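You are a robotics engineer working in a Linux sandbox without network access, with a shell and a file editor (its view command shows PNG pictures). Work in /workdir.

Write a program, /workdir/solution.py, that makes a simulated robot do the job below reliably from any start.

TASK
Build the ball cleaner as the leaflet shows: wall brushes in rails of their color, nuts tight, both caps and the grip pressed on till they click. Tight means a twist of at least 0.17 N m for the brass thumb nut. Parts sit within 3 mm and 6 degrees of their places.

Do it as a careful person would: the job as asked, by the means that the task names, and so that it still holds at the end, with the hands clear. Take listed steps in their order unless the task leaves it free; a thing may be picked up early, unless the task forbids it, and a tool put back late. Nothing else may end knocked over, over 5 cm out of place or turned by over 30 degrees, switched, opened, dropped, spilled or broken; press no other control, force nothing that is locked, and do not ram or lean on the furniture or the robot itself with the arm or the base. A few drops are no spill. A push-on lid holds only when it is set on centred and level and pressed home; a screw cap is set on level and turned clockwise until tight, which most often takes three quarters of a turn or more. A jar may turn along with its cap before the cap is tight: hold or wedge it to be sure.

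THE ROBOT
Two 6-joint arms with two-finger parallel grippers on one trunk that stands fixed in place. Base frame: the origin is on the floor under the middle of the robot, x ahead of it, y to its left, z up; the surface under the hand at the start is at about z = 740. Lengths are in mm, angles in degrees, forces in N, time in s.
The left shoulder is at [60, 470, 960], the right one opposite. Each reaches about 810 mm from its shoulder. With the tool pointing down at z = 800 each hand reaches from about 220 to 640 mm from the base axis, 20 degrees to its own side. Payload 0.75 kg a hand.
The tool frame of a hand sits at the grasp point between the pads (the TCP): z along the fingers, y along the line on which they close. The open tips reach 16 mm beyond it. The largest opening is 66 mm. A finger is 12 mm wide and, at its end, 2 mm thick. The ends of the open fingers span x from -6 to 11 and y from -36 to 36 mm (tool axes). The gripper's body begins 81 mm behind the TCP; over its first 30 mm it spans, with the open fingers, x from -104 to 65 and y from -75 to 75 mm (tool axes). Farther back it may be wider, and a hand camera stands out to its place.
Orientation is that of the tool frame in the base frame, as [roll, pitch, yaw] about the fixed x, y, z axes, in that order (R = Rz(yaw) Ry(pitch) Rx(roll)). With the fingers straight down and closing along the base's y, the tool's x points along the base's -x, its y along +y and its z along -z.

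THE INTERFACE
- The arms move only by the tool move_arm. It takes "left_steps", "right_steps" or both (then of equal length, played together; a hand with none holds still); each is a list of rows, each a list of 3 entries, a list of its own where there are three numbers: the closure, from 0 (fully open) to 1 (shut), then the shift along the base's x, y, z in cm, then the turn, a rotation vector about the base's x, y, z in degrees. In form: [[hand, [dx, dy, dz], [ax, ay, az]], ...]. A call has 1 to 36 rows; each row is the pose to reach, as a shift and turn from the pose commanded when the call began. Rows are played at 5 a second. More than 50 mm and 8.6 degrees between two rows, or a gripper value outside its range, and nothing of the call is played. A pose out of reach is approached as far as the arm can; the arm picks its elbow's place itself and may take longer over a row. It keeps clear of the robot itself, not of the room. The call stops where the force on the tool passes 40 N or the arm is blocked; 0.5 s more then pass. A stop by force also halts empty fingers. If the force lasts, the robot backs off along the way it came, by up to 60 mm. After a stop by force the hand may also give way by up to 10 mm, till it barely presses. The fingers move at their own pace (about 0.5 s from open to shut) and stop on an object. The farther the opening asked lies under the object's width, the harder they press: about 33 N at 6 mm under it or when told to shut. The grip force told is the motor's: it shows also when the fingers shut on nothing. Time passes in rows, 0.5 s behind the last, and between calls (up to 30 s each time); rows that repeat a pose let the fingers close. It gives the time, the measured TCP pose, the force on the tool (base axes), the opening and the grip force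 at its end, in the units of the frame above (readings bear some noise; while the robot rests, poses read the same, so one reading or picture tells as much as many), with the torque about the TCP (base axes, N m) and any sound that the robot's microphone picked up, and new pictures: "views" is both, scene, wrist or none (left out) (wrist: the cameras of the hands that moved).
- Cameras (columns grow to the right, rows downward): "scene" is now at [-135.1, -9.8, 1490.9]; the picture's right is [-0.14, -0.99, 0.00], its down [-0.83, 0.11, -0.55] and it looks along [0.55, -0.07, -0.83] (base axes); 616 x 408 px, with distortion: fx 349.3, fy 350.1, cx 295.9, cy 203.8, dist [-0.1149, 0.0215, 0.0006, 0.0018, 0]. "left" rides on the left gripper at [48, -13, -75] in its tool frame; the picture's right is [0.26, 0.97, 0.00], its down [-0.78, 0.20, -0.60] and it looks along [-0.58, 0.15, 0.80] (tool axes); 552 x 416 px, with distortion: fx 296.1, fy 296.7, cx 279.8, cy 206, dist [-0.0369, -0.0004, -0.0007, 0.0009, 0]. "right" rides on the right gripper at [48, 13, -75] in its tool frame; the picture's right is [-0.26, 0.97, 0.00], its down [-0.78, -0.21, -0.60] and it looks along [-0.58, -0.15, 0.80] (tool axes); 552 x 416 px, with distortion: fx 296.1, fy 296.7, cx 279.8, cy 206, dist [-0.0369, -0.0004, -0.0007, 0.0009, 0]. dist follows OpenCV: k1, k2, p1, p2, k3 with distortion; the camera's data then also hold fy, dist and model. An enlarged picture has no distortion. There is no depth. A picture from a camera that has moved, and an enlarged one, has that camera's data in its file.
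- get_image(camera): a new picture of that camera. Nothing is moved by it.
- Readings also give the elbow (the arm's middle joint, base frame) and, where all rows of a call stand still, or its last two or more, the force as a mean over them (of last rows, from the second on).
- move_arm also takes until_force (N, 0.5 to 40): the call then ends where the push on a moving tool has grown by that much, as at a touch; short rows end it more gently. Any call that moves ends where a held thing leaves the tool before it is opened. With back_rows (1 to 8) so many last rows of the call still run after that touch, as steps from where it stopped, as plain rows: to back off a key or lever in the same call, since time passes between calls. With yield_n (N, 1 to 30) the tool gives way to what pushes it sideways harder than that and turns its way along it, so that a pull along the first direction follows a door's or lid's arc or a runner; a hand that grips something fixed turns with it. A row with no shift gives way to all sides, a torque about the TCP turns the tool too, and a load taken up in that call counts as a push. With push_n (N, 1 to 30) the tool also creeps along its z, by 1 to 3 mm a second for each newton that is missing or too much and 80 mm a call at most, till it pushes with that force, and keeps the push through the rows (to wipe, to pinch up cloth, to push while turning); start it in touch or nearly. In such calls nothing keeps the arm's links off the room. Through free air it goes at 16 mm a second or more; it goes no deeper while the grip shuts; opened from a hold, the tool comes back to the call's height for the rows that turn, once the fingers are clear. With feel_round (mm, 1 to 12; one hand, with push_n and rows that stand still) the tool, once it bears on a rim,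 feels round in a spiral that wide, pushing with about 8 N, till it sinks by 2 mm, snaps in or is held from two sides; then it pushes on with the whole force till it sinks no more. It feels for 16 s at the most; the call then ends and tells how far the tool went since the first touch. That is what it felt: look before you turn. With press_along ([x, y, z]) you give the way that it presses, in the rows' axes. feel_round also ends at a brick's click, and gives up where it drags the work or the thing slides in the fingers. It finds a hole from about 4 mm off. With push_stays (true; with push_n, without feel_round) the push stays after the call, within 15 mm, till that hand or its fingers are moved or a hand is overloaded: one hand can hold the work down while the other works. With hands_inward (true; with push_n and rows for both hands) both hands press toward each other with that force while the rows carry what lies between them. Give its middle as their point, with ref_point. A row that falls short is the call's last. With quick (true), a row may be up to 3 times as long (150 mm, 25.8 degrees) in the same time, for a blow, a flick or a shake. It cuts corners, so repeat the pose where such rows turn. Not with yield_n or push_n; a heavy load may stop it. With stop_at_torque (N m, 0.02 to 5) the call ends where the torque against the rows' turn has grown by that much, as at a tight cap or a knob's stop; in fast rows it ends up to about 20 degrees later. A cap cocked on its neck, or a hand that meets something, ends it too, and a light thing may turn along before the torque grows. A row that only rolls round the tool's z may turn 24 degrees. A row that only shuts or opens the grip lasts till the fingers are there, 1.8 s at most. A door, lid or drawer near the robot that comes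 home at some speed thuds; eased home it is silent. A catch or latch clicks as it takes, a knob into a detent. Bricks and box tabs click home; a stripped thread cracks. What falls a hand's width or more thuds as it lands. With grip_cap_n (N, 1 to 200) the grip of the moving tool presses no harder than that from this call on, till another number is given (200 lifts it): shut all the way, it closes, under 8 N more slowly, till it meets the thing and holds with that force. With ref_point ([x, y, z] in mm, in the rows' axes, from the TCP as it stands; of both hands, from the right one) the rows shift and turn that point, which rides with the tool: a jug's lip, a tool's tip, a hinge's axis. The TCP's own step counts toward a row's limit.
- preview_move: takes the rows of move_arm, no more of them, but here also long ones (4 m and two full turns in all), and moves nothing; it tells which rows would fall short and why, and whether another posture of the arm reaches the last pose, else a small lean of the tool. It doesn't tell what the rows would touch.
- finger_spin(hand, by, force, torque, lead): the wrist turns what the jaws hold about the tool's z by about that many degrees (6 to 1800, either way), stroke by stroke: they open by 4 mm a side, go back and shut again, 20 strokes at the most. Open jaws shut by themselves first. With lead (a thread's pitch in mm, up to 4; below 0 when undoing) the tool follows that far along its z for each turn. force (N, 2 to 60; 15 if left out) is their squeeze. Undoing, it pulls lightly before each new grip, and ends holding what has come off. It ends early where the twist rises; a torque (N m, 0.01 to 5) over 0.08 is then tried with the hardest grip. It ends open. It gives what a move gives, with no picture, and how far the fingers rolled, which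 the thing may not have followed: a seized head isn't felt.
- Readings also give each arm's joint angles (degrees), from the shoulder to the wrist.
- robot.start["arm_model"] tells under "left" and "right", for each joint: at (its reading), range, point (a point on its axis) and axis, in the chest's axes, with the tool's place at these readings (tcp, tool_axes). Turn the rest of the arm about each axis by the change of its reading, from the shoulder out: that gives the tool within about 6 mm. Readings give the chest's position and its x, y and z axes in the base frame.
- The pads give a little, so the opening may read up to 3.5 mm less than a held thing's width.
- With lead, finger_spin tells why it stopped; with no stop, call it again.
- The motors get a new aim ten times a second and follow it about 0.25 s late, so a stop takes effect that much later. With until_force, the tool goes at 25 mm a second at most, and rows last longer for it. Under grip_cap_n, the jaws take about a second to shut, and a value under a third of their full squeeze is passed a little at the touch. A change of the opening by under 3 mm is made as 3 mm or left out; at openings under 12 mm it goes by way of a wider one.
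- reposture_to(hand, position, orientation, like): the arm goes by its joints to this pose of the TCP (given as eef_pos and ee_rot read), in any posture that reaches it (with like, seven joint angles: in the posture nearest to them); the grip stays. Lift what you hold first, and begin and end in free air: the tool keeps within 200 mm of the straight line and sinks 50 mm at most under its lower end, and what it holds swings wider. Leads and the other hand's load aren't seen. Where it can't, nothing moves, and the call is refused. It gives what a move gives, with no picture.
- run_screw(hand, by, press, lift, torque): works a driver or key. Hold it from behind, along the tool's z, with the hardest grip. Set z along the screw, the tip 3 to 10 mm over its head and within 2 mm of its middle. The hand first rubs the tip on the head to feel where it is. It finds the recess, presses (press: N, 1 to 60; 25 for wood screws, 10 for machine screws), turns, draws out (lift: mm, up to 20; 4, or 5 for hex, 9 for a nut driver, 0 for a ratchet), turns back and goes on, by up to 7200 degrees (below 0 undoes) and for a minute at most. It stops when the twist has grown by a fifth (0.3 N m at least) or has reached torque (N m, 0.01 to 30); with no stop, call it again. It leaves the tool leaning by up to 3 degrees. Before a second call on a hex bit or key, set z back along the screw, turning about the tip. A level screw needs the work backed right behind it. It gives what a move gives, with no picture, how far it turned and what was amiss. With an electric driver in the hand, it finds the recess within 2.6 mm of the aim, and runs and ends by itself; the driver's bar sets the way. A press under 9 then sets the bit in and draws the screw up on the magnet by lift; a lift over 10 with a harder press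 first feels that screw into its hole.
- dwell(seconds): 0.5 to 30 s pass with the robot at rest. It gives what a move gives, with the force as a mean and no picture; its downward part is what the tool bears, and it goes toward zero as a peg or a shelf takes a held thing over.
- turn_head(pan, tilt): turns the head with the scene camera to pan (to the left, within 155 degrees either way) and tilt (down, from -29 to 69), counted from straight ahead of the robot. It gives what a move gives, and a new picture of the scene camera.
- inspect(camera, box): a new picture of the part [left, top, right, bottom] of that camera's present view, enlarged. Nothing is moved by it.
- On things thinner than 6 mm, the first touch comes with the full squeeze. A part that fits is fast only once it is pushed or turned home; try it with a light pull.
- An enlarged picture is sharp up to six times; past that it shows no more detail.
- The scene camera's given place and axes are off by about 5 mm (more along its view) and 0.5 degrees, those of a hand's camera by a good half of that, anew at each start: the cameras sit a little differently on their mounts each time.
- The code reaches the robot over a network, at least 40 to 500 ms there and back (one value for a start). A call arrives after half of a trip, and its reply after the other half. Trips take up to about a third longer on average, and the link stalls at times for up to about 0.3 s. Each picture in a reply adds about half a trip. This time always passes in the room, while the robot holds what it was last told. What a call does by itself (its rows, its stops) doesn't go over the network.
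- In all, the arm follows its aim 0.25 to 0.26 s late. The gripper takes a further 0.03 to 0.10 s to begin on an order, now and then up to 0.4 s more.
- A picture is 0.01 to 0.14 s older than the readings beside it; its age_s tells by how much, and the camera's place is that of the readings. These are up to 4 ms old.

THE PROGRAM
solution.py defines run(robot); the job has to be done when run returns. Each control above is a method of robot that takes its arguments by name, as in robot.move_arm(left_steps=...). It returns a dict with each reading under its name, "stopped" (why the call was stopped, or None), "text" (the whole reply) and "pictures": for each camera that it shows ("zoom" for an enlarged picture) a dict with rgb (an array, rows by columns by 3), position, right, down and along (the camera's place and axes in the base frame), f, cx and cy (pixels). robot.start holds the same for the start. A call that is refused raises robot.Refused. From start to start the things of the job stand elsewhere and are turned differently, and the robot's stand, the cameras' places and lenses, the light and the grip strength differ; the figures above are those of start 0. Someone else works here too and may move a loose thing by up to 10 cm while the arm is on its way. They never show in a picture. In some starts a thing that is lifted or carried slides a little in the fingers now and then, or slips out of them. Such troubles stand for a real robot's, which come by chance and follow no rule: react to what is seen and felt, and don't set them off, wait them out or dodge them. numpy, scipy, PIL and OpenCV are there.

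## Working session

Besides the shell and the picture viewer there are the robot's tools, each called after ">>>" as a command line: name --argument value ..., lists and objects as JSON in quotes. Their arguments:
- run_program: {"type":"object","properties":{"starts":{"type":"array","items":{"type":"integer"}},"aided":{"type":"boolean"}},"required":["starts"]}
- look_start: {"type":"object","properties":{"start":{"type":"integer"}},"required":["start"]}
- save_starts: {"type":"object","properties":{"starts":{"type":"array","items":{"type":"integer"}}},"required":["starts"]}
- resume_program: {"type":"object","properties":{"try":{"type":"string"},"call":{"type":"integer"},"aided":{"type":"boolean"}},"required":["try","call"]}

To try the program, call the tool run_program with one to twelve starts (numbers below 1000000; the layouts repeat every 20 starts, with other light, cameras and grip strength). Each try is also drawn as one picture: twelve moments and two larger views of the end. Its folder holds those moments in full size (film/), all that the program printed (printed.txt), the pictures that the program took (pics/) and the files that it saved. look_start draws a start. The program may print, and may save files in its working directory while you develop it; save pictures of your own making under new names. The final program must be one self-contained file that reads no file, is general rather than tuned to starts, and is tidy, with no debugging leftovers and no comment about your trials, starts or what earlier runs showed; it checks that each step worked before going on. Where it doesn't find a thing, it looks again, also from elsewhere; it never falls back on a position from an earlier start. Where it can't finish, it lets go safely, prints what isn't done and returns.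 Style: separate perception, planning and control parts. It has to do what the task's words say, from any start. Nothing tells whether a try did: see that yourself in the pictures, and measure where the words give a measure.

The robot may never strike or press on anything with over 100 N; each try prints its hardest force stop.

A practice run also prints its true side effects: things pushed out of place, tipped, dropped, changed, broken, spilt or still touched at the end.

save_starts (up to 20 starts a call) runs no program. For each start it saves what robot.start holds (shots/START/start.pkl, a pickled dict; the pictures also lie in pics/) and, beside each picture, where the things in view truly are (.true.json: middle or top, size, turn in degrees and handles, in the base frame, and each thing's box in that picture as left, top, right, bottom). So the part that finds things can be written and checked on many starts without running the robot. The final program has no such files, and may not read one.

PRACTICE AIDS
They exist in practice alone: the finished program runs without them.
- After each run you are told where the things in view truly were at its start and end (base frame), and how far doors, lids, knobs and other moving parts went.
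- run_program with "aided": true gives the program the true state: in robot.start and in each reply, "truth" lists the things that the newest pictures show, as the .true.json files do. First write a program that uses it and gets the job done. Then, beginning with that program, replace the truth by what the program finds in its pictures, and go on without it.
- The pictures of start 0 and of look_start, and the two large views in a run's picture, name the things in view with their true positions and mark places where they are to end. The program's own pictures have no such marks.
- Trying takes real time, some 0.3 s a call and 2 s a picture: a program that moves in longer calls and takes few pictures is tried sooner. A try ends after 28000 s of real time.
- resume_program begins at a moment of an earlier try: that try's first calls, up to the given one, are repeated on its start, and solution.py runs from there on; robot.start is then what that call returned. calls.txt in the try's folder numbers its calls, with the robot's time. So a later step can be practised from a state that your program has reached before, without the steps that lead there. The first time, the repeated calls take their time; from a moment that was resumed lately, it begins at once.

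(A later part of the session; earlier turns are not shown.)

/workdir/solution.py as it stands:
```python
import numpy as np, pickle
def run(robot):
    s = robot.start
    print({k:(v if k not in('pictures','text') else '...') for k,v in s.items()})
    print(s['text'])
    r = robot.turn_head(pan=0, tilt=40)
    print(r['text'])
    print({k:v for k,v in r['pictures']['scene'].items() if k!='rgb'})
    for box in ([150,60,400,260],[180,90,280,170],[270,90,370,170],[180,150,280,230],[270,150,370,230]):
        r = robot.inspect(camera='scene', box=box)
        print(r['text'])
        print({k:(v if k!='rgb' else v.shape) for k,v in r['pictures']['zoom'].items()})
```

```bash
cd /workdir; mkdir -p dev; cat > dev/base.py <<'EOF'
import numpy as np, pickle, time
from scipy.spatial.transform import Rotation as Rot
def rpy(r): return Rot.from_euler('xyz', r, degrees=True).as_matrix()
def Rz(a): return Rot.from_euler('z', a, degrees=True).as_matrix()
def Ry(a): return Rot.from_euler('y', a, degrees=True).as_matrix()
def Rx(a): return Rot.from_euler('x', a, degrees=True).as_matrix()
DOWN = np.diag([-1.,1,-1])
LOG=[]
class Bot:
    def __init__(s, robot):
        s.r=robot; s.last=robot.start; s.grip={'left':0.,'right':0.}; s.n=0
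    def pose(s,h): return np.array(s.last[h+'_eef_pos']), rpy(s.last[h+'_ee_rot'])
    def rec(s,r,tag=''):
        s.last={**s.last,**r}; s.n+=1
        LOG.append({k:v for k,v in r.items()}); LOG[-1]['tag']=tag
        return r
    def show(s,h,tag=''):
        l=s.last
        print(f"[{s.n}] {tag} t={l['time']} {h} p={l[h+'_eef_pos']} r={l[h+'_ee_rot']} F={l[h+'_force']} T={l[h+'_torque']} w={l[h+'_grip_width']} gf={l[h+'_gripper_force']} q={l[h+'_joint angles']} stop={l['stopped']}")
    def rel(s,h,dp,rv=(0,0,0),grip=None,step=30,hold=1,**kw):
        dp=np.array(dp,float); rv=np.array(rv,float)
        if grip is not None: s.grip[h]=grip
        n=int(max(1,np.ceil(np.linalg.norm(dp)/step),np.ceil(np.linalg.norm(rv)/7)))
        rows=[[s.grip[h],list(dp*(i+1)/n/10),list(rv*(i+1)/n)] for i in range(n)]
        rows+= [rows[-1]]*hold
        return s.rec(s.r.move_arm(**{h+'_steps':rows},**kw))
    def goto(s,h,p,R,it=1,**kw):
        for i in range(it):
            p0,R0=s.pose(h)
            r=s.rel(h,np.array(p)-p0,Rot.from_matrix(R@R0.T).as_rotvec(degrees=True),**kw)
        return r
    def img(s,c,tag=''): return s.rec(s.r.get_image(camera=c),tag)
    def zoom(s,c,box,tag=''): return s.rec(s.r.inspect(camera=c,box=box),tag)
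    def save(s): pickle.dump(LOG,open('log.pkl','wb'))
EOF
cat > dev/e1.py <<'EOF'
def run(robot):
    b=Bot(robot)
    b.goto('left',[350,400,1050],DOWN); b.show('left')
    b.goto('right',[350,-400,1050],DOWN); b.show('right')
    r=b.rec(robot.turn_head(pan=0,tilt=40))
    for y0 in (135,165,195):
        for x0 in (218,284):
            b.zoom('scene',[x0,y0-5,x0+76,y0+38])
    b.zoom('scene',[215,125,365,230])
    b.zoom('scene',[235,215,345,305])
    b.zoom('scene',[120,215,255,305])
    b.zoom('scene',[330,215,465,305])
    # hand camera to the leaflet
    for y,z in ((70,1030),(-40,1030)):
        b.goto('left',[600,y+0,z-60],Ry(-35)@DOWN,views='wrist'); b.show('left')
    b.save()
EOF
cat dev/base.py dev/e1.py > solution.py
```

```text
(no output)
```

>>> run_program --starts '[0]' --aided true

```text
start 0: the program ran to its end; ended at 18 s after 15 calls; force stops 0; side effects: none; picture: runs/003_start0/film.png
truly, at the start (base frame, mm): ball cleaner tub middle [515.0, 11.0, 791.0], turned -94.0 degrees; round floor brush middle [605.0, 362.0, 761.0], turned -90.0 degrees; red wall brush middle [460.0, 185.0, 779.0], turned -90.0 degrees; red wall brush middle [600.0, 185.0, 779.0], turned -90.0 degrees; blue wall brush middle [530.0, 185.0, 779.0], turned -90.0 degrees; blue wall brush middle [670.0, 185.0, 779.0], turned -90.0 degrees; paddle rotor middle [473.0, 291.0, 793.0], turned -30.0 degrees; seal ring middle [615.0, 362.0, 763.0], turned -90.0 degrees; teal bushing middle [472.0, 405.0, 758.0], turned -90.0 degrees; ball cleaner lid middle [615.0, -342.0, 769.0], turned -90.0 degrees; crank arm middle [465.0, -275.0, 767.0], turned -90.0 degrees; brass thumb nut middle [675.0, -155.0, 757.0], turned -90.0 degrees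; brass thumb nut middle [610.0, -155.0, 757.0], turned -90.0 degrees; brass thumb nut middle [545.0, -155.0, 757.0], turned -90.0 degrees; green port cap middle [472.0, -168.0, 755.0], turned -90.0 degrees; black shaft cap middle [530.0, -218.0, 757.0], turned -90.0 degrees
truly, at the end (base frame, mm): ball cleaner tub middle [515.0, 11.0, 791.0], turned -94.0 degrees; round floor brush middle [605.0, 362.0, 761.0], turned -90.0 degrees; red wall brush middle [460.0, 185.0, 779.0], turned -90.0 degrees; red wall brush middle [600.0, 185.0, 779.0], turned -90.0 degrees; blue wall brush middle [530.0, 185.0, 779.0], turned -90.0 degrees; blue wall brush middle [670.0, 185.0, 779.0], turned -90.0 degrees; paddle rotor middle [473.0, 291.0, 793.0], turned -30.0 degrees; seal ring middle [615.0, 362.0, 763.0], turned -90.0 degrees; ball cleaner lid middle [615.0, -342.0, 769.0], turned -90.0 degrees; crank arm middle [465.0, -275.0, 767.0], turned -90.0 degrees; brass thumb nut middle [675.0, -155.0, 757.0], turned -90.0 degrees; brass thumb nut middle [610.0, -155.0, 757.0], turned -90.0 degrees; brass thumb nut middle [545.0, -155.0, 757.0], turned -90.0 degrees; green port cap middle [472.0, -168.0, 755.0], turned -90.0 degrees; black shaft cap middle [530.0, -218.0, 757.0], turned -90.0 degrees; red crank grip middle [470.0, -390.0, 769.0], turned -90.0 degrees
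[1]  t=2.7 left p=[352.4, 397.3, 1054.0] r=[-179.7, -0.2, -179.9] F=[5.2, -1.4, 1.8] T=[0.03, -0.03, 0.05] w=65.9 gf=0.0 q=[13.7, -10.9, 0.0, 103.2, 0.4, 87.8, 13.8] stop=None
[2]  t=5.7 right p=[352.4, -398.5, 1051.2] r=[179.2, -0.2, 180.0] F=[4.6, 1.7, 1.5] T=[-0.02, -0.05, -0.08] w=65.9 gf=0.2 q=[13.2, -10.9, 0.0, 103.8, 0.8, 87.2, 13.1] stop=None
[14]  t=16.3 left p=[597.5, 73.0, 957.2] r=[178.9, 34.2, 179.0] F=[-4.8, 5.1, -0.4] T=[-0.09, 0.01, 0.01] w=65.9 gf=0.1 q=[43.2, 60.5, 0.0, 16.6, -23.6, 78.0, 42.3] stop=None
[15]  t=17.5 left p=[598.5, 72.4, 951.2] r=[178.5, 34.0, 178.9] F=[1.3, 0.0, -0.8] T=[0.06, 0.14, -0.04] w=65.9 gf=0.1 q=[43.2, 63.2, 0.0, 12.4, -23.6, 79.7, 41.6] stop=None
```

```bash
cd /workdir; ls runs/003_start0/pics | grep png; cat > dev/mont.py <<'EOF'
import sys,cv2,numpy as np
def mont(files,cols,out,scale=1.0):
    ims=[cv2.imread(f) if isinstance(f,str) else f for f in files]
    h=max(i.shape[0] for i in ims); w=max(i.shape[1] for i in ims)
    rows=(len(ims)+cols-1)//cols
    M=np.zeros((rows*h,cols*w,3),np.uint8)
    for k,i in enumerate(ims):
        y,x=(k//cols)*h,(k%cols)*w
        M[y:y+i.shape[0],x:x+i.shape[1]]=i
        if isinstance(files[k],str): cv2.putText(M,files[k].split('/')[-1][:-4],(x+3,y+14),0,0.45,(255,0,255),1)
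    if scale!=1: M=cv2.resize(M,None,fx=scale,fy=scale,interpolation=cv2.INTER_CUBIC if scale>1 else cv2.INTER_AREA)
    cv2.imwrite(out,M)
if __name__=='__main__':
    mont(sys.argv[4:],int(sys.argv[2]),sys.argv[1],float(sys.argv[3]))
EOF
python3 dev/mont.py /tmp/a.png 2 1 runs/003_start0/pics/00[2-7]_zoom.png; python3 dev/mont.py /tmp/b.png 2 1 runs/003_start0/pics/00[8-9]_zoom.png runs/003_start0/pics/01*.png
```

```text
000_left.png
000_right.png
000_scene.png
004_scene.png
005_zoom.png
006_zoom.png
007_zoom.png
008_zoom.png
009_zoom.png
010_zoom.png
011_zoom.png
012_zoom.png
013_zoom.png
014_zoom.png
015_left.png
017_left.png
```

View /tmp/a.png

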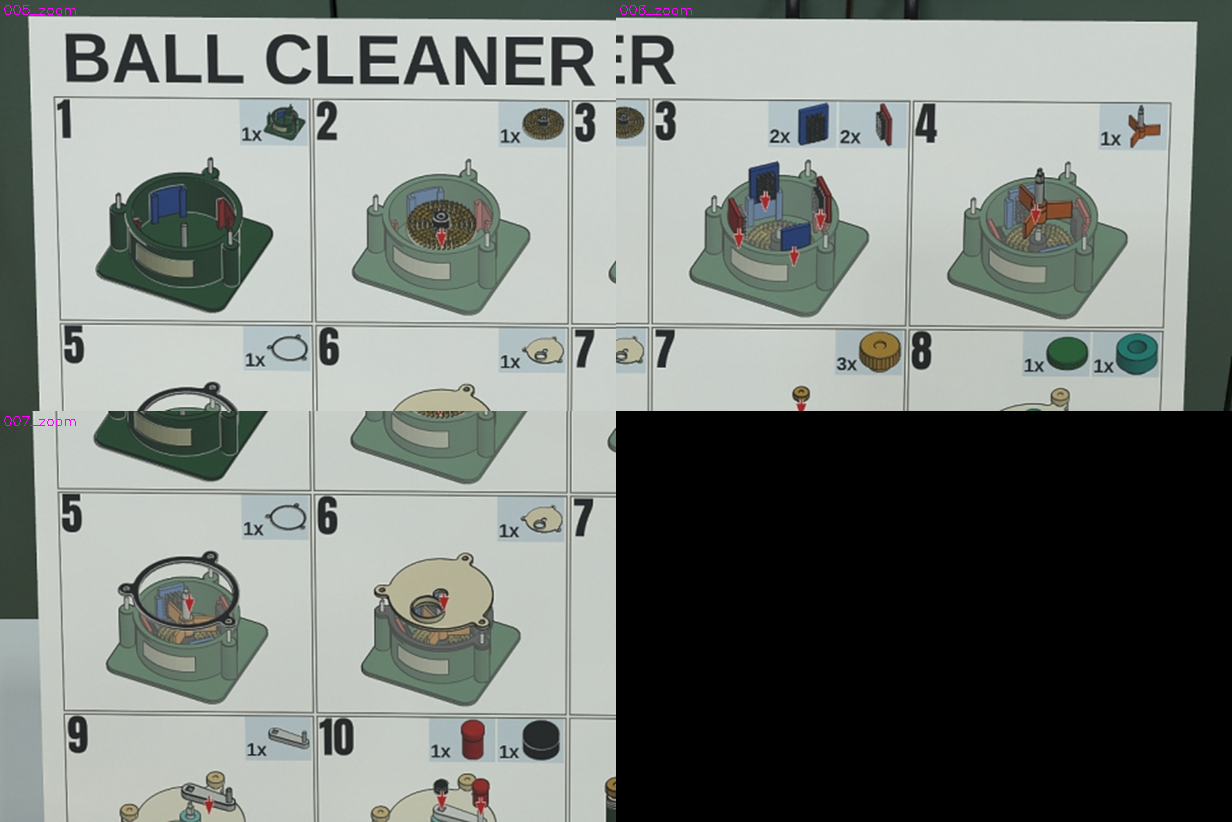

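View /tmp/b.png

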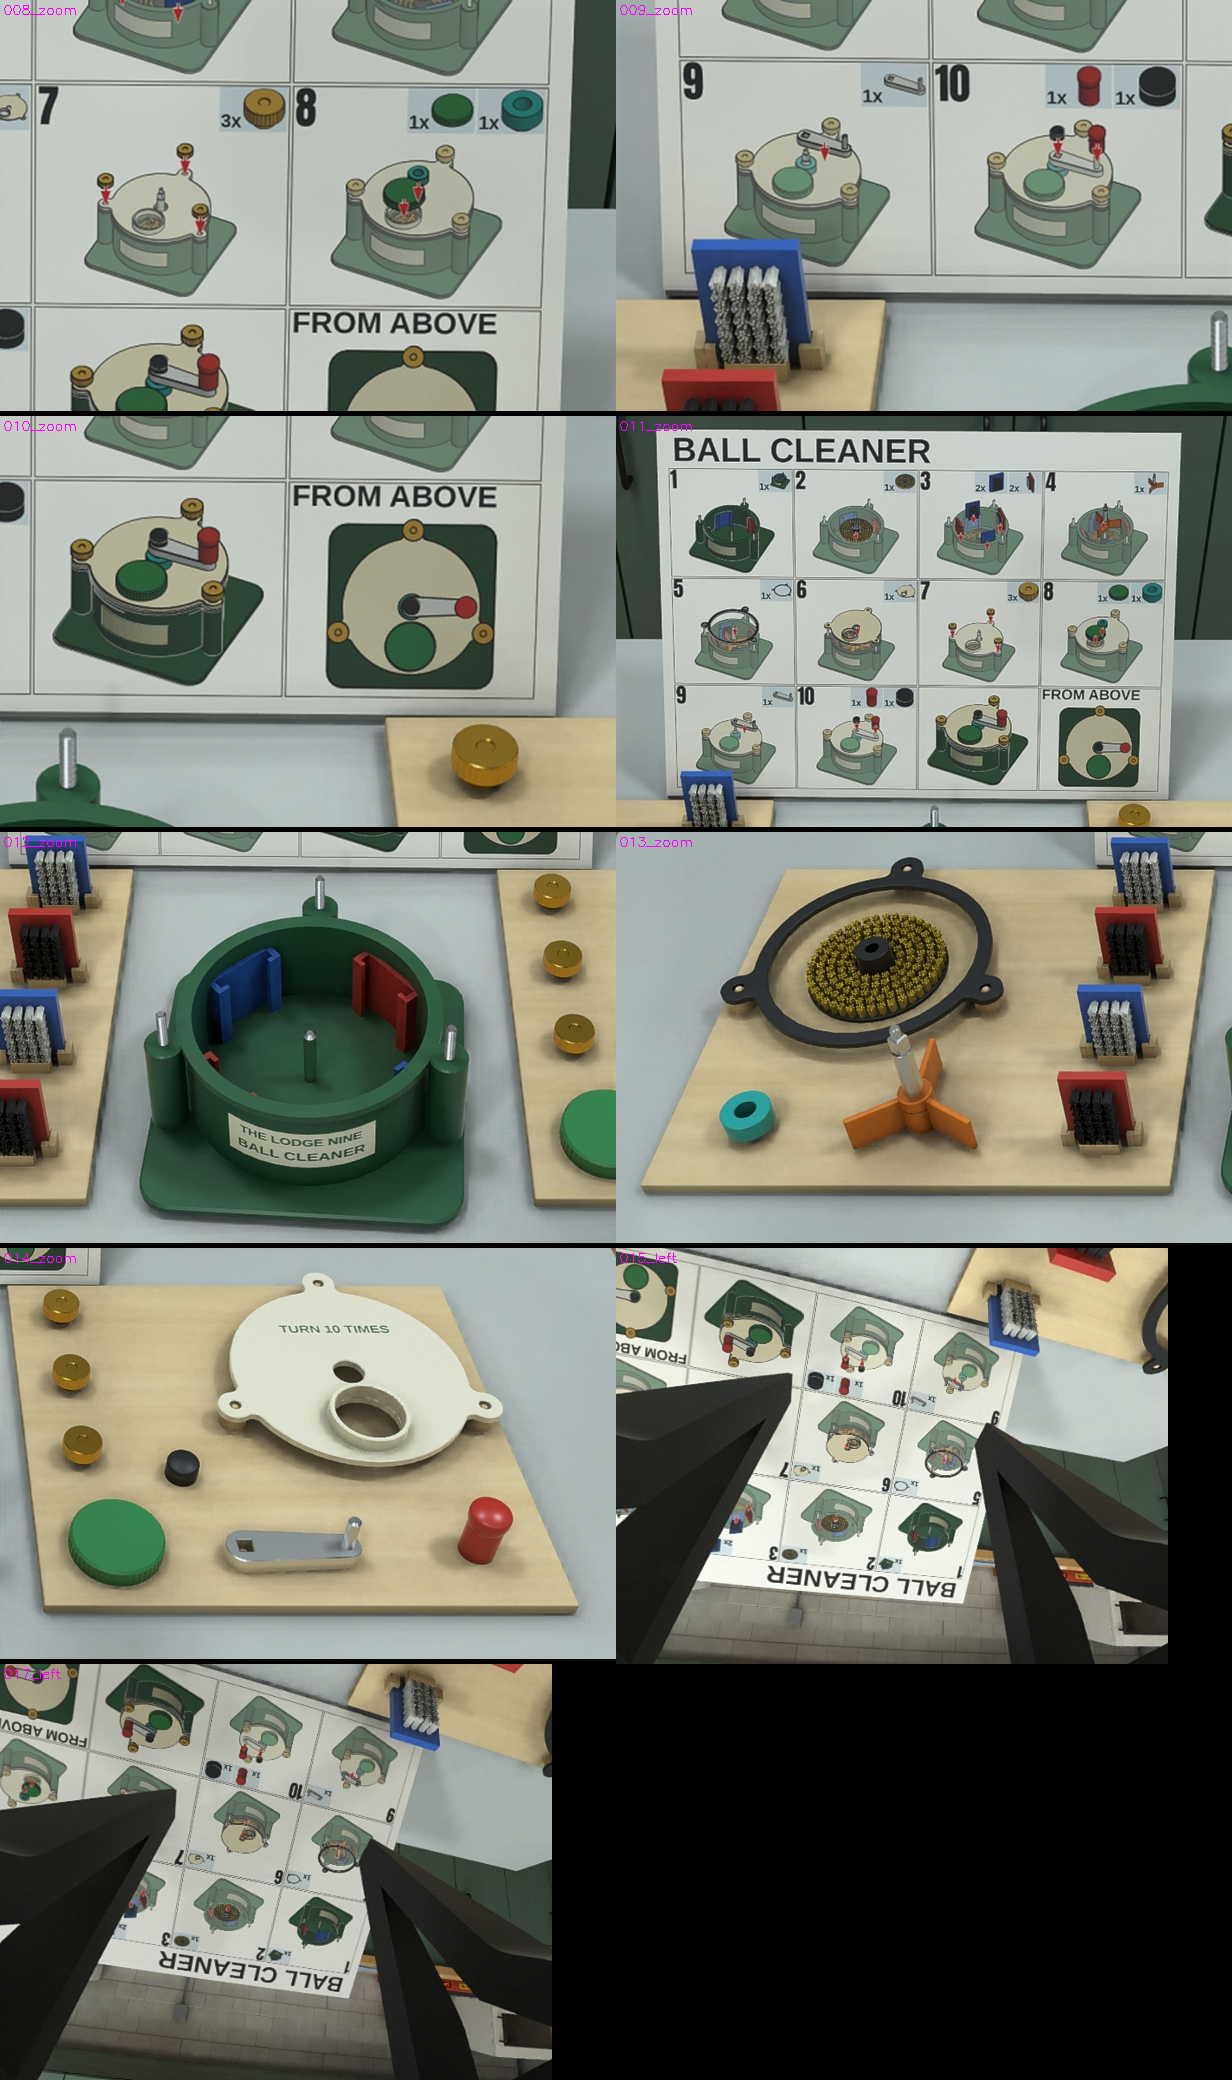

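```bash
cd /workdir; cat > dev/e2.py <<'EOF'
def lean(h,p,maxr=585,yaw=0):
    sh=np.array([60,470 if h=='left' else -470,960.])
    d=np.array(p)-sh; az=np.degrees(np.arctan2(d[1],d[0]))
    for a in range(0,80):
        R=Rz(az)@Ry(-a)@Rz(-az)@Rz(yaw)@DOWN
        if np.linalg.norm(np.array(p)-200*R[:,2]-sh)<maxr: return R
def run(robot):
    b=Bot(robot)
    b.goto('right',[350,-400,1050],DOWN); b.show('right')
    p0,R0=b.pose('left')
    print(robot.preview_move(left_steps=[[0,list((np.array([515,11,880])-p0)/10),[0,0,0]]])['text'])
    for p,yaw in (([515,11,920],0),([545,11,890],0),([530,0,900],-90),([530,20,900],90),([470,185,860],0),([480,200,840],70),([490,291,880],0),([600,362,840],0),([490,405,800],0)):
        b.goto('left',[p[0],p[1],max(p[2],900)],lean('left',p,yaw=yaw)); 
        b.goto('left',p,lean('left',p,yaw=yaw),views='wrist'); b.show('left')
    b.goto('left',[450,400,950],DOWN)
    b.goto('left',[330,60,900],DOWN); b.show('left')
    for ax in range(3):
        for d in [1]*8+[-1]*10:
            v=np.zeros(3); v[ax]=d
            b.rel('left',v); b.show('left',str(v))
    b.save()
EOF
cat dev/base.py dev/e2.py > solution.py
```

```text
(no output)
```

>>> run_program --starts '[0]'

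```text
start 0: the program ran to its end; ended at 101 s after 76 calls; force stops 0; side effects: none; picture: runs/004_start0/film.png
truly, at the start (base frame, mm): ball cleaner tub middle [515.0, 11.0, 791.0], turned -94.0 degrees; round floor brush middle [605.0, 362.0, 761.0], turned -90.0 degrees; red wall brush middle [460.0, 185.0, 779.0], turned -90.0 degrees; red wall brush middle [600.0, 185.0, 779.0], turned -90.0 degrees; blue wall brush middle [530.0, 185.0, 779.0], turned -90.0 degrees; blue wall brush middle [670.0, 185.0, 779.0], turned -90.0 degrees; paddle rotor middle [473.0, 291.0, 793.0], turned -30.0 degrees; seal ring middle [615.0, 362.0, 763.0], turned -90.0 degrees; teal bushing middle [472.0, 405.0, 758.0], turned -90.0 degrees; ball cleaner lid middle [615.0, -342.0, 769.0], turned -90.0 degrees; crank arm middle [465.0, -275.0, 767.0], turned -90.0 degrees; brass thumb nut middle [675.0, -155.0, 757.0], turned -90.0 degrees; brass thumb nut middle [610.0, -155.0, 757.0], turned -90.0 degrees; brass thumb nut middle [545.0, -155.0, 757.0], turned -90.0 degrees; green port cap middle [472.0, -168.0, 755.0], turned -90.0 degrees; black shaft cap middle [530.0, -218.0, 757.0], turned -90.0 degrees
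truly, at the end (base frame, mm): ball cleaner tub middle [515.0, 11.0, 791.0], turned -94.0 degrees; round floor brush middle [605.0, 362.0, 761.0], turned -90.0 degrees; red wall brush middle [460.0, 185.0, 779.0], turned -90.0 degrees; red wall brush middle [600.0, 185.0, 779.0], turned -90.0 degrees; blue wall brush middle [530.0, 185.0, 779.0], turned -90.0 degrees; blue wall brush middle [670.0, 185.0, 779.0], turned -90.0 degrees; paddle rotor middle [473.0, 291.0, 793.0], turned -30.0 degrees; seal ring middle [615.0, 362.0, 763.0], turned -90.0 degrees; ball cleaner lid middle [615.0, -342.0, 769.0], turned -90.0 degrees; crank arm middle [465.0, -275.0, 767.0], turned -90.0 degrees; brass thumb nut middle [675.0, -155.0, 757.0], turned -90.0 degrees; brass thumb nut middle [610.0, -155.0, 757.0], turned -90.0 degrees; brass thumb nut middle [545.0, -155.0, 757.0], turned -90.0 degrees; green port cap middle [472.0, -168.0, 755.0], turned -90.0 degrees; black shaft cap middle [530.0, -218.0, 757.0], turned -90.0 degrees; red crank grip middle [470.0, -390.0, 769.0], turned -90.0 degrees
=0.0 q=[44.5, 58.6, 0.0, 23.4, 1.5, 78.2, -175.1] stop=None
[63] [0. 0. 1.] t=86.3 left p=[521.2, 9.6, 919.9] r=[176.6, -19.6, -38.9] F=[-8.6, 8.7, -1.5] T=[-0.08, -0.03, -0.09] w=65.9 gf=0.1 q=[44.5, 58.6, 0.0, 23.3, 1.5, 78.3, -175.1] stop=None
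[64] [0. 0. 1.] t=87.5 left p=[521.3, 9.3, 921.3] r=[176.6, -19.6, -38.9] F=[-8.0, 10.1, -1.8] T=[-0.05, -0.05, -0.06] w=65.9 gf=0.0 q=[44.5, 58.8, 0.0, 22.6, 1.5, 78.7, -175.1] stop=None
[65] [0. 0. 1.] t=88.7 left p=[521.2, 9.4, 922.3] r=[176.6, -19.6, -38.9] F=[-7.7, 8.8, -1.1] T=[-0.06, -0.02, -0.07] w=65.9 gf=0.1 q=[44.5, 58.9, 0.0, 22.2, 1.5, 79.0, -175.0] stop=None
[66] [ 0.  0. -1.] t=90.0 left p=[521.2, 9.2, 922.3] r=[176.6, -19.6, -38.9] F=[-3.9, 3.6, 0.1] T=[0.01, 0.1, -0.09] w=65.9 gf=0.1 q=[44.5, 59.0, 0.0, 22.1, 1.5, 79.1, -175.0] stop=None
[67] [ 0.  0. -1.] t=91.2 left p=[521.8, 8.6, 918.3] r=[176.6, -19.6, -38.9] F=[5.2, -3.6, 1.6] T=[0.04, 0.1, -0.08] w=65.9 gf=0.1 q=[44.5, 59.2, 0.0, 22.5, 1.5, 78.5, -175.0] stop=None
[68] [ 0.  0. -1.] t=92.4 left p=[521.7, 8.6, 918.2] r=[176.6, -19.6, -38.9] F=[-4.6, 4.6, -0.9] T=[-0.05, -0.03, -0.03] w=65.9 gf=0.1 q=[44.5, 59.1, 0.0, 22.6, 1.5, 78.4, -175.0] stop=None
[69] [ 0.  0. -1.] t=93.6 left p=[522.0, 8.2, 916.3] r=[176.6, -19.6, -38.9] F=[4.8, -2.8, 1.0] T=[0.08, 0.07, -0.07] w=65.9 gf=0.2 q=[44.5, 59.2, 0.0, 22.7, 1.5, 78.2, -175.0] stop=None
[70] [ 0.  0. -1.] t=94.9 left p=[521.9, 8.3, 916.1] r=[176.6, -19.6, -38.9] F=[-3.4, 4.3, -1.1] T=[-0.09, -0.01, -0.04] w=65.9 gf=0.1 q=[44.5, 59.2, 0.0, 22.9, 1.5, 78.1, -175.0] stop=None
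[71] [ 0.  0. -1.] t=96.1 left p=[522.0, 7.8, 914.9] r=[176.6, -19.6, -38.9] F=[4.2, -4.2, 1.5] T=[0.05, 0.1, -0.04] w=65.9 gf=0.1 q=[44.6, 59.3, 0.0, 23.0, 1.5, 77.9, -175.0] stop=None
[72] [ 0.  0. -1.] t=97.3 left p=[520.3, 9.4, 901.1] r=[176.7, -18.5, -38.9] F=[1.6, -2.2, -0.6] T=[-0.06, -0.07, 0.02] w=65.9 gf=0.1 q=[44.6, 59.5, 0.0, 24.9, 1.5, 76.9, -175.0] stop=None
[73] [ 0.  0. -1.] t=98.5 left p=[520.7, 8.9, 900.9] r=[176.7, -18.6, -38.9] F=[11.2, -9.4, 0.0] T=[0.08, 0.1, -0.03] w=65.9 gf=0.0 q=[44.6, 59.5, 0.0, 24.9, 1.5, 76.7, -175.0] stop=None
[74] [ 0.  0. -1.] t=99.8 left p=[520.8, 9.0, 898.0] r=[176.7, -18.5, -38.9] F=[11.5, -11.2, 0.3] T=[0.02, 0.07, 0.01] w=65.9 gf=0.1 q=[44.6, 59.5, 0.0, 25.4, 1.5, 76.3, -175.0] stop=None
[75] [ 0.  0. -1.] t=101.0 left p=[520.8, 8.9, 898.3] r=[176.7, -18.5, -38.9] F=[9.1, -8.7, -0.3] T=[0.07, 0.09, -0.05] w=65.9 gf=0.0 q=[44.6, 59.5, 0.0, 25.4, 1.5, 76.3, -175.0] stop=None
```

```bash
cd /workdir; R=$(ls -d runs/* | tail -1); cut -c1-200 $R/printed.txt | sed 's/w=65.9 gf=[0-9.]* //; s/stop=None//'; python3 dev/mont.py /tmp/a.png 3 1 $(ls $R/pics/*_left.png | tail -9)
```

```text
[1]  t=2.9 right p=[351.1, -398.5, 1052.7] r=[179.6, -0.2, 179.8] F=[4.9, 2.2, 1.9] T=[-0.05, -0.09, -0.07] q=[13.5, -11.1, 0.0, 103.7, 0.5, 87.6, 13.6] 
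left hand would fall short: row 1 (row 1: the arm is stretched; short by 69.0 mm and 0.0 degrees; no clear posture reaches the last pose from here; it does with the tool turned by [-21.0, -21.0, 0.0] 
[3]  t=6.9 left p=[516.0, 10.8, 919.9] r=[-162.2, 16.6, -177.2] F=[-9.1, 9.9, -1.4] T=[-0.01, -0.07, 0.0] q=[45.2, 49.0, 0.0, 42.9, 0.2, 63.9, 45.3] 
[5]  t=9.8 left p=[545.9, 8.6, 890.6] r=[-159.7, 20.0, -176.5] F=[-0.4, -0.3, 1.3] T=[0.02, 0.14, 0.06] q=[43.5, 53.4, 0.0, 41.2, 0.2, 57.2, 43.2] 
[7]  t=14.8 left p=[529.8, -0.3, 890.2] r=[160.2, 18.8, 85.8] F=[11.7, -11.4, -1.0] T=[0.04, 0.09, -0.03] q=[44.9, 52.8, 0.0, 42.2, 0.6, 58.0, -46.2] 
[9]  t=20.7 left p=[529.3, 11.6, 913.5] r=[174.5, -20.3, -37.3] F=[-10.0, 9.3, -1.7] T=[-0.1, 0.01, 0.05] q=[43.3, 59.0, 0.0, 24.0, 3.5, 76.3, -175.2] 
[11]  t=22.9 left p=[530.0, 10.8, 912.3] r=[175.0, -20.2, -37.6] F=[4.2, -3.6, 1.4] T=[0.0, 0.12, 0.0] q=[43.4, 60.0, 0.0, 22.3, 3.1, 77.1, -175.2] 
[13]  t=25.1 left p=[527.9, 11.2, 901.1] r=[175.4, -19.2, -37.8] F=[10.0, -9.0, 0.2] T=[0.01, 0.1, 0.01] q=[43.6, 60.2, 0.0, 23.7, 2.8, 76.5, -175.2] 
[15]  t=27.6 left p=[527.4, 11.2, 907.6] r=[175.6, -19.5, -38.0] F=[5.4, -5.0, 0.9] T=[0.0, 0.14, 0.03] q=[43.7, 60.0, 0.0, 22.8, 2.5, 77.3, -175.2] 
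[17]  t=30.0 left p=[525.6, 12.4, 900.7] r=[175.9, -18.6, -38.1] F=[0.1, -0.4, -2.4] T=[-0.07, 0.01, 0.06] q=[43.8, 60.0, 0.0, 24.0, 2.3, 77.0, -175.2] 
[19]  t=32.2 left p=[525.3, 12.2, 898.2] r=[175.9, -18.5, -38.2] F=[11.9, -10.6, -0.2] T=[0.04, 0.15, 0.0] q=[43.9, 60.0, 0.0, 24.5, 2.3, 76.6, -175.2] 
[21]  t=34.4 left p=[524.0, 12.3, 899.1] r=[176.6, -18.5, -38.6] F=[6.3, -5.0, -1.6] T=[-0.08, 0.0, 0.03] q=[44.1, 59.6, 0.0, 25.2, 1.7, 76.5, -175.2] 
[22] [1. 0. 0.] t=35.6 left p=[523.9, 12.2, 899.4] r=[176.6, -18.5, -38.6] F=[5.7, -5.8, -1.8] T=[-0.07, 0.01, 0.01] q=[44.1, 59.5, 0.0, 25.2, 1.7, 76.5, -175.2] 
[23] [1. 0. 0.] t=36.8 left p=[524.4, 11.4, 911.1] r=[176.5, -19.3, -38.6] F=[-7.7, 7.3, -1.8] T=[-0.05, -0.05, 0.01] q=[44.1, 59.2, 0.0, 23.7, 1.7, 77.5, -175.2] 
[24] [1. 0. 0.] t=38.1 left p=[526.0, 9.8, 913.4] r=[176.5, -19.7, -38.6] F=[1.7, -3.1, 2.0] T=[0.05, 0.09, 0.03] q=[44.1, 60.3, 0.0, 21.2, 1.7, 78.6, -175.2] 
[25] [1. 0. 0.] t=39.3 left p=[525.4, 10.0, 914.3] r=[176.5, -19.5, -38.7] F=[-7.5, 7.0, 0.4] T=[-0.07, -0.04, 0.04] q=[44.1, 60.4, 0.0, 20.8, 1.7, 79.0, -175.2] 
[26] [1. 0. 0.] t=40.8 left p=[525.9, 9.5, 913.9] r=[176.5, -19.5, -38.7] F=[-6.8, 7.1, -0.8] T=[-0.05, 0.01, 0.06] q=[44.1, 61.4, 0.0, 18.9, 1.7, 79.9, -175.2] 
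[27] [1. 0. 0.] t=42.0 left p=[526.9, 8.8, 914.2] r=[176.5, -19.6, -38.8] F=[-2.8, 1.5, 0.7] T=[-0.05, -0.04, 0.06] q=[44.1, 62.8, 0.0, 16.1, 1.7, 81.2, -175.2] 
[28] [1. 0. 0.] t=43.3 left p=[527.4, 8.4, 914.7] r=[176.5, -19.7, -38.8] F=[-1.5, 1.4, 1.8] T=[0.06, 0.05, 0.05] q=[44.1, 63.7, 0.0, 14.1, 1.7, 82.2, -175.2] 
[29] [1. 0. 0.] t=44.5 left p=[527.4, 8.5, 914.6] r=[176.5, -19.7, -38.8] F=[-1.4, 1.0, 1.0] T=[-0.04, 0.01, 0.06] q=[44.1, 63.7, 0.0, 14.2, 1.7, 82.1, -175.3] 
[30] [-1.  0.  0.] t=45.7 left p=[527.3, 8.5, 914.7] r=[176.5, -19.7, -38.8] F=[-2.0, 1.3, 2.0] T=[0.01, -0.04, 0.06] q=[44.1, 63.7, 0.0, 14.2, 1.7, 82.1, -175.3] 
[31] [-1.  0.  0.] t=46.9 left p=[527.3, 8.6, 914.6] r=[176.5, -19.7, -38.8] F=[-1.5, 0.6, 1.1] T=[0.01, -0.02, 0.06] q=[44.1, 63.7, 0.0, 14.1, 1.7, 82.1, -175.3] 
[32] [-1.  0.  0.] t=48.2 left p=[527.0, 9.0, 912.8] r=[176.6, -19.5, -38.8] F=[-1.6, 0.7, 0.0] T=[-0.04, -0.06, 0.03] q=[44.1, 63.0, 0.0, 15.8, 1.7, 81.4, -175.3] 
[33] [-1.  0.  0.] t=49.4 left p=[526.0, 10.0, 897.8] r=[176.7, -18.3, -38.8] F=[7.3, -8.1, -2.2] T=[0.03, 0.09, 0.01] q=[44.1, 63.1, 0.0, 18.4, 1.7, 79.9, -175.3] 
[34] [-1.  0.  0.] t=50.6 left p=[525.6, 10.5, 898.6] r=[176.7, -18.4, -38.8] F=[9.4, -7.7, -0.8] T=[0.03, 0.07, 0.05] q=[44.1, 62.1, 0.0, 20.2, 1.7, 79.0, -175.3] 
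[35] [-1.  0.  0.] t=51.9 left p=[524.8, 11.2, 899.0] r=[176.6, -18.4, -38.7] F=[11.2, -9.6, -1.2] T=[0.02, 0.1, -0.03] q=[44.1, 60.9, 0.0, 22.5, 1.7, 77.9, -175.2] 
[36] [-1.  0.  0.] t=53.1 left p=[524.1, 11.6, 898.1] r=[176.6, -18.3, -38.7] F=[11.0, -10.5, 0.2] T=[0.06, 0.09, 0.0] q=[44.1, 60.5, 0.0, 23.4, 1.7, 77.5, -175.2] 
[37] [-1.  0.  0.] t=54.3 left p=[523.6, 11.8, 898.6] r=[176.6, -18.4, -38.7] F=[6.0, -5.0, -2.2] T=[-0.08, -0.01, 0.01] q=[44.2, 59.9, 0.0, 24.6, 1.7, 76.9, -175.2] 
[38] [-1.  0.  0.] t=55.5 left p=[522.4, 11.5, 897.8] r=[176.7, -18.4, -38.8] F=[11.2, -10.8, -0.6] T=[0.05, 0.11, 0.0] q=[44.3, 59.3, 0.0, 25.8, 1.6, 76.2, -175.2] 
[39] [-1.  0.  0.] t=56.8 left p=[521.9, 11.8, 898.2] r=[176.7, -18.4, -38.8] F=[12.7, -11.2, 0.1] T=[0.01, 0.08, 0.0] q=[44.3, 58.9, 0.0, 26.6, 1.6, 75.9, -175.2] 
[40] [0. 1. 0.] t=58.0 left p=[521.2, 12.1, 898.8] r=[176.7, -18.4, -38.8] F=[11.4, -10.7, 0.3] T=[0.05, 0.08, -0.01] q=[44.3, 58.5, 0.0, 27.3, 1.6, 75.5, -175.2] 
[41] [0. 1. 0.] t=59.2 left p=[520.6, 13.0, 898.1] r=[176.7, -18.3, -38.8] F=[11.6, -12.2, 1.0] T=[0.05, 0.1, 0.0] q=[44.3, 57.7, 0.0, 28.9, 1.6, 74.7, -175.2] 
[42] [0. 1. 0.] t=60.5 left p=[520.2, 13.3, 898.6] r=[176.7, -18.4, -38.8] F=[12.2, -12.6, -0.7] T=[0.06, 0.09, 0.03] q=[44.3, 57.4, 0.0, 29.4, 1.6, 74.6, -175.2] 
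[43] [0. 1. 0.] t=61.7 left p=[519.2, 14.1, 898.6] r=[176.7, -18.4, -38.7] F=[13.1, -11.9, 0.4] T=[0.06, 0.06, 0.03] q=[44.3, 56.8, 0.0, 30.7, 1.6, 73.9, -175.2] 
[44] [0. 1. 0.] t=62.9 left p=[519.2, 14.1, 898.6] r=[176.7, -18.4, -38.7] F=[12.1, -12.1, 0.3] T=[0.07, 0.04, 0.04] q=[44.3, 56.7, 0.0, 30.8, 1.6, 73.8, -175.2] 
[45] [0. 1. 0.] t=64.2 left p=[518.3, 15.0, 898.1] r=[176.7, -18.4, -38.8] F=[12.0, -12.4, -0.6] T=[0.08, 0.06, 0.07] q=[44.3, 56.1, 0.0, 32.0, 1.6, 73.3, -175.3] 
[46] [0. 1. 0.] t=65.4 left p=[518.2, 15.1, 897.7] r=[176.7, -18.4, -38.9] F=[12.0, -12.2, -0.1] T=[0.1, 0.04, 0.04] q=[44.3, 56.1, 0.0, 32.2, 1.6, 73.1, -175.4] 
[47] [0. 1. 0.] t=66.6 left p=[517.9, 15.7, 899.0] r=[176.8, -18.4, -39.0] F=[12.5, -12.8, 0.6] T=[0.09, 0.06, 0.07] q=[44.3, 55.7, 0.0, 32.7, 1.6, 72.9, -175.5] 
[48] [ 0. -1.  0.] t=67.8 left p=[518.0, 15.8, 899.0] r=[176.8, -18.4, -39.0] F=[12.1, -11.5, 0.3] T=[0.13, 0.04, 0.02] q=[44.3, 55.7, 0.0, 32.7, 1.6, 72.9, -175.5] 
[49] [ 0. -1.  0.] t=69.1 left p=[517.7, 16.1, 899.2] r=[176.8, -18.3, -39.0] F=[1.8, -2.9, -1.8] T=[-0.03, -0.11, 0.05] q=[44.3, 55.6, 0.0, 32.8, 1.6, 73.0, -175.5] 
[50] [ 0. -1.  0.] t=70.3 left p=[518.8, 14.9, 906.9] r=[176.7, -19.0, -39.0] F=[-6.8, 7.6, -1.6] T=[-0.03, -0.06, -0.02] q=[44.3, 55.5, 0.0, 31.7, 1.6, 73.6, -175.5] 
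[51] [ 0. -1.  0.] t=71.5 left p=[519.5, 14.1, 913.0] r=[176.7, -19.4, -39.0] F=[-9.9, 9.5, -1.9] T=[-0.06, -0.06, -0.04] q=[44.3, 55.4, 0.0, 30.8, 1.6, 74.1, -175.5] 
[52] [ 0. -1.  0.] t=72.8 left p=[519.9, 13.7, 914.2] r=[176.6, -19.5, -39.0] F=[-9.9, 10.0, -2.3] T=[-0.08, -0.03, -0.04] q=[44.3, 55.5, 0.0, 30.4, 1.6, 74.3, -175.5] 
[53] [ 0. -1.  0.] t=74.0 left p=[520.4, 12.9, 914.6] r=[176.6, -19.6, -39.0] F=[-9.5, 10.0, -1.8] T=[-0.04, -0.03, -0.03] q=[44.3, 56.1, 0.0, 29.3, 1.6, 74.8, -175.5] 
[54] [ 0. -1.  0.] t=75.2 left p=[520.8, 12.4, 914.7] r=[176.6, -19.6, -39.0] F=[-10.0, 10.6, -1.2] T=[-0.06, -0.04, -0.06] q=[44.3, 56.4, 0.0, 28.6, 1.6, 75.1, -175.5] 
[55] [ 0. -1.  0.] t=76.5 left p=[522.1, 11.7, 913.8] r=[176.6, -19.6, -38.9] F=[-1.7, 1.6, 1.4] T=[0.06, 0.06, -0.09] q=[44.3, 57.3, 0.0, 27.1, 1.6, 75.8, -175.4] 
[56] [ 0. -1.  0.] t=77.7 left p=[522.4, 11.3, 913.8] r=[176.6, -19.7, -38.9] F=[-2.3, 2.4, -0.1] T=[-0.07, -0.03, -0.06] q=[44.3, 57.2, 0.0, 27.1, 1.6, 75.6, -175.3] 
[57] [ 0. -1.  0.] t=78.9 left p=[522.3, 10.6, 914.4] r=[176.6, -19.6, -38.9] F=[-8.9, 10.2, -1.4] T=[-0.04, -0.03, -0.03] q=[44.3, 57.9, 0.0, 25.8, 1.6, 76.5, -175.3] 
[58] [0. 0. 1.] t=80.1 left p=[522.2, 9.5, 915.1] r=[176.6, -19.7, -38.9] F=[-2.0, 1.9, 1.1] T=[-0.05, 0.04, -0.05] q=[44.4, 58.2, 0.0, 25.0, 1.6, 76.8, -175.2] 
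[59] [0. 0. 1.] t=81.3 left p=[521.7, 9.8, 914.8] r=[176.6, -19.5, -38.9] F=[-5.5, 5.4, -0.6] T=[-0.08, -0.04, -0.06] q=[44.4, 58.2, 0.0, 25.1, 1.5, 76.9, -175.1] 
[60] [0. 0. 1.] t=82.6 left p=[521.4, 10.1, 916.9] r=[176.6, -19.5, -38.9] F=[-9.3, 9.0, -1.0] T=[-0.04, -0.01, -0.08] q=[44.5, 58.2, 0.0, 24.6, 1.5, 77.4, -175.1] 
[61] [0. 0. 1.] t=83.8 left p=[521.1, 10.2, 917.3] r=[176.6, -19.5, -38.9] F=[-9.0, 9.3, -1.2] T=[-0.06, -0.05, -0.06] q=[44.5, 58.2, 0.0, 24.5, 1.5, 77.5, -175.1] 
[62] [0. 0. 1.] t=85.0 left p=[521.3, 9.7, 919.7] r=[176.6, -19.6, -38.9] F=[-8.8, 8.9, -2.2] T=[-0.08, -0.07, -0.07] q=[44.5, 58.6, 0.0, 23.4, 1.5, 78.2, -175.1] 
[63] [0. 0. 1.] t=86.3 left p=[521.2, 9.6, 919.9] r=[176.6, -19.6, -38.9] F=[-8.6, 8.7, -1.5] T=[-0.08, -0.03, -0.09] q=[44.5, 58.6, 0.0, 23.3, 1.5, 78.3, -175.1] 
[64] [0. 0. 1.] t=87.5 left p=[521.3, 9.3, 921.3] r=[176.6, -19.6, -38.9] F=[-8.0, 10.1, -1.8] T=[-0.05, -0.05, -0.06] q=[44.5, 58.8, 0.0, 22.6, 1.5, 78.7, -175.1] 
[65] [0. 0. 1.] t=88.7 left p=[521.2, 9.4, 922.3] r=[176.6, -19.6, -38.9] F=[-7.7, 8.8, -1.1] T=[-0.06, -0.02, -0.07] q=[44.5, 58.9, 0.0, 22.2, 1.5, 79.0, -175.0] 
[66] [ 0.  0. -1.] t=90.0 left p=[521.2, 9.2, 922.3] r=[176.6, -19.6, -38.9] F=[-3.9, 3.6, 0.1] T=[0.01, 0.1, -0.09] q=[44.5, 59.0, 0.0, 22.1, 1.5, 79.1, -175.0] 
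[67] [ 0.  0. -1.] t=91.2 left p=[521.8, 8.6, 918.3] r=[176.6, -19.6, -38.9] F=[5.2, -3.6, 1.6] T=[0.04, 0.1, -0.08] q=[44.5, 59.2, 0.0, 22.5, 1.5, 78.5, -175.0] 
[68] [ 0.  0. -1.] t=92.4 left p=[521.7, 8.6, 918.2] r=[176.6, -19.6, -38.9] F=[-4.6, 4.6, -0.9] T=[-0.05, -0.03, -0.03] q=[44.5, 59.1, 0.0, 22.6, 1.5, 78.4, -175.0] 
[69] [ 0.  0. -1.] t=93.6 left p=[522.0, 8.2, 916.3] r=[176.6, -19.6, -38.9] F=[4.8, -2.8, 1.0] T=[0.08, 0.07, -0.07] q=[44.5, 59.2, 0.0, 22.7, 1.5, 78.2, -175.0] 
[70] [ 0.  0. -1.] t=94.9 left p=[521.9, 8.3, 916.1] r=[176.6, -19.6, -38.9] F=[-3.4, 4.3, -1.1] T=[-0.09, -0.01, -0.04] q=[44.5, 59.2, 0.0, 22.9, 1.5, 78.1, -175.0] 
[71] [ 0.  0. -1.] t=96.1 left p=[522.0, 7.8, 914.9] r=[176.6, -19.6, -38.9] F=[4.2, -4.2, 1.5] T=[0.05, 0.1, -0.04] q=[44.6, 59.3, 0.0, 23.0, 1.5, 77.9, -175.0] 
[72] [ 0.  0. -1.] t=97.3 left p=[520.3, 9.4, 901.1] r=[176.7, -18.5, -38.9] F=[1.6, -2.2, -0.6] T=[-0.06, -0.07, 0.02] q=[44.6, 59.5, 0.0, 24.9, 1.5, 76.9, -175.0] 
[73] [ 0.  0. -1.] t=98.5 left p=[520.7, 8.9, 900.9] r=[176.7, -18.6, -38.9] F=[11.2, -9.4, 0.0] T=[0.08, 0.1, -0.03] q=[44.6, 59.5, 0.0, 24.9, 1.5, 76.7, -175.0] 
[74] [ 0.  0. -1.] t=99.8 left p=[520.8, 9.0, 898.0] r=[176.7, -18.5, -38.9] F=[11.5, -11.2, 0.3] T=[0.02, 0.07, 0.01] q=[44.6, 59.5, 0.0, 25.4, 1.5, 76.3, -175.0] 
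[75] [ 0.  0. -1.] t=101.0 left p=[520.8, 8.9, 898.3] r=[176.7, -18.5, -38.9] F=[9.1, -8.7, -0.3] T=[0.07, 0.09, -0.05] q=[44.6, 59.5, 0.0, 25.4, 1.5, 76.3, -175.0] 
```

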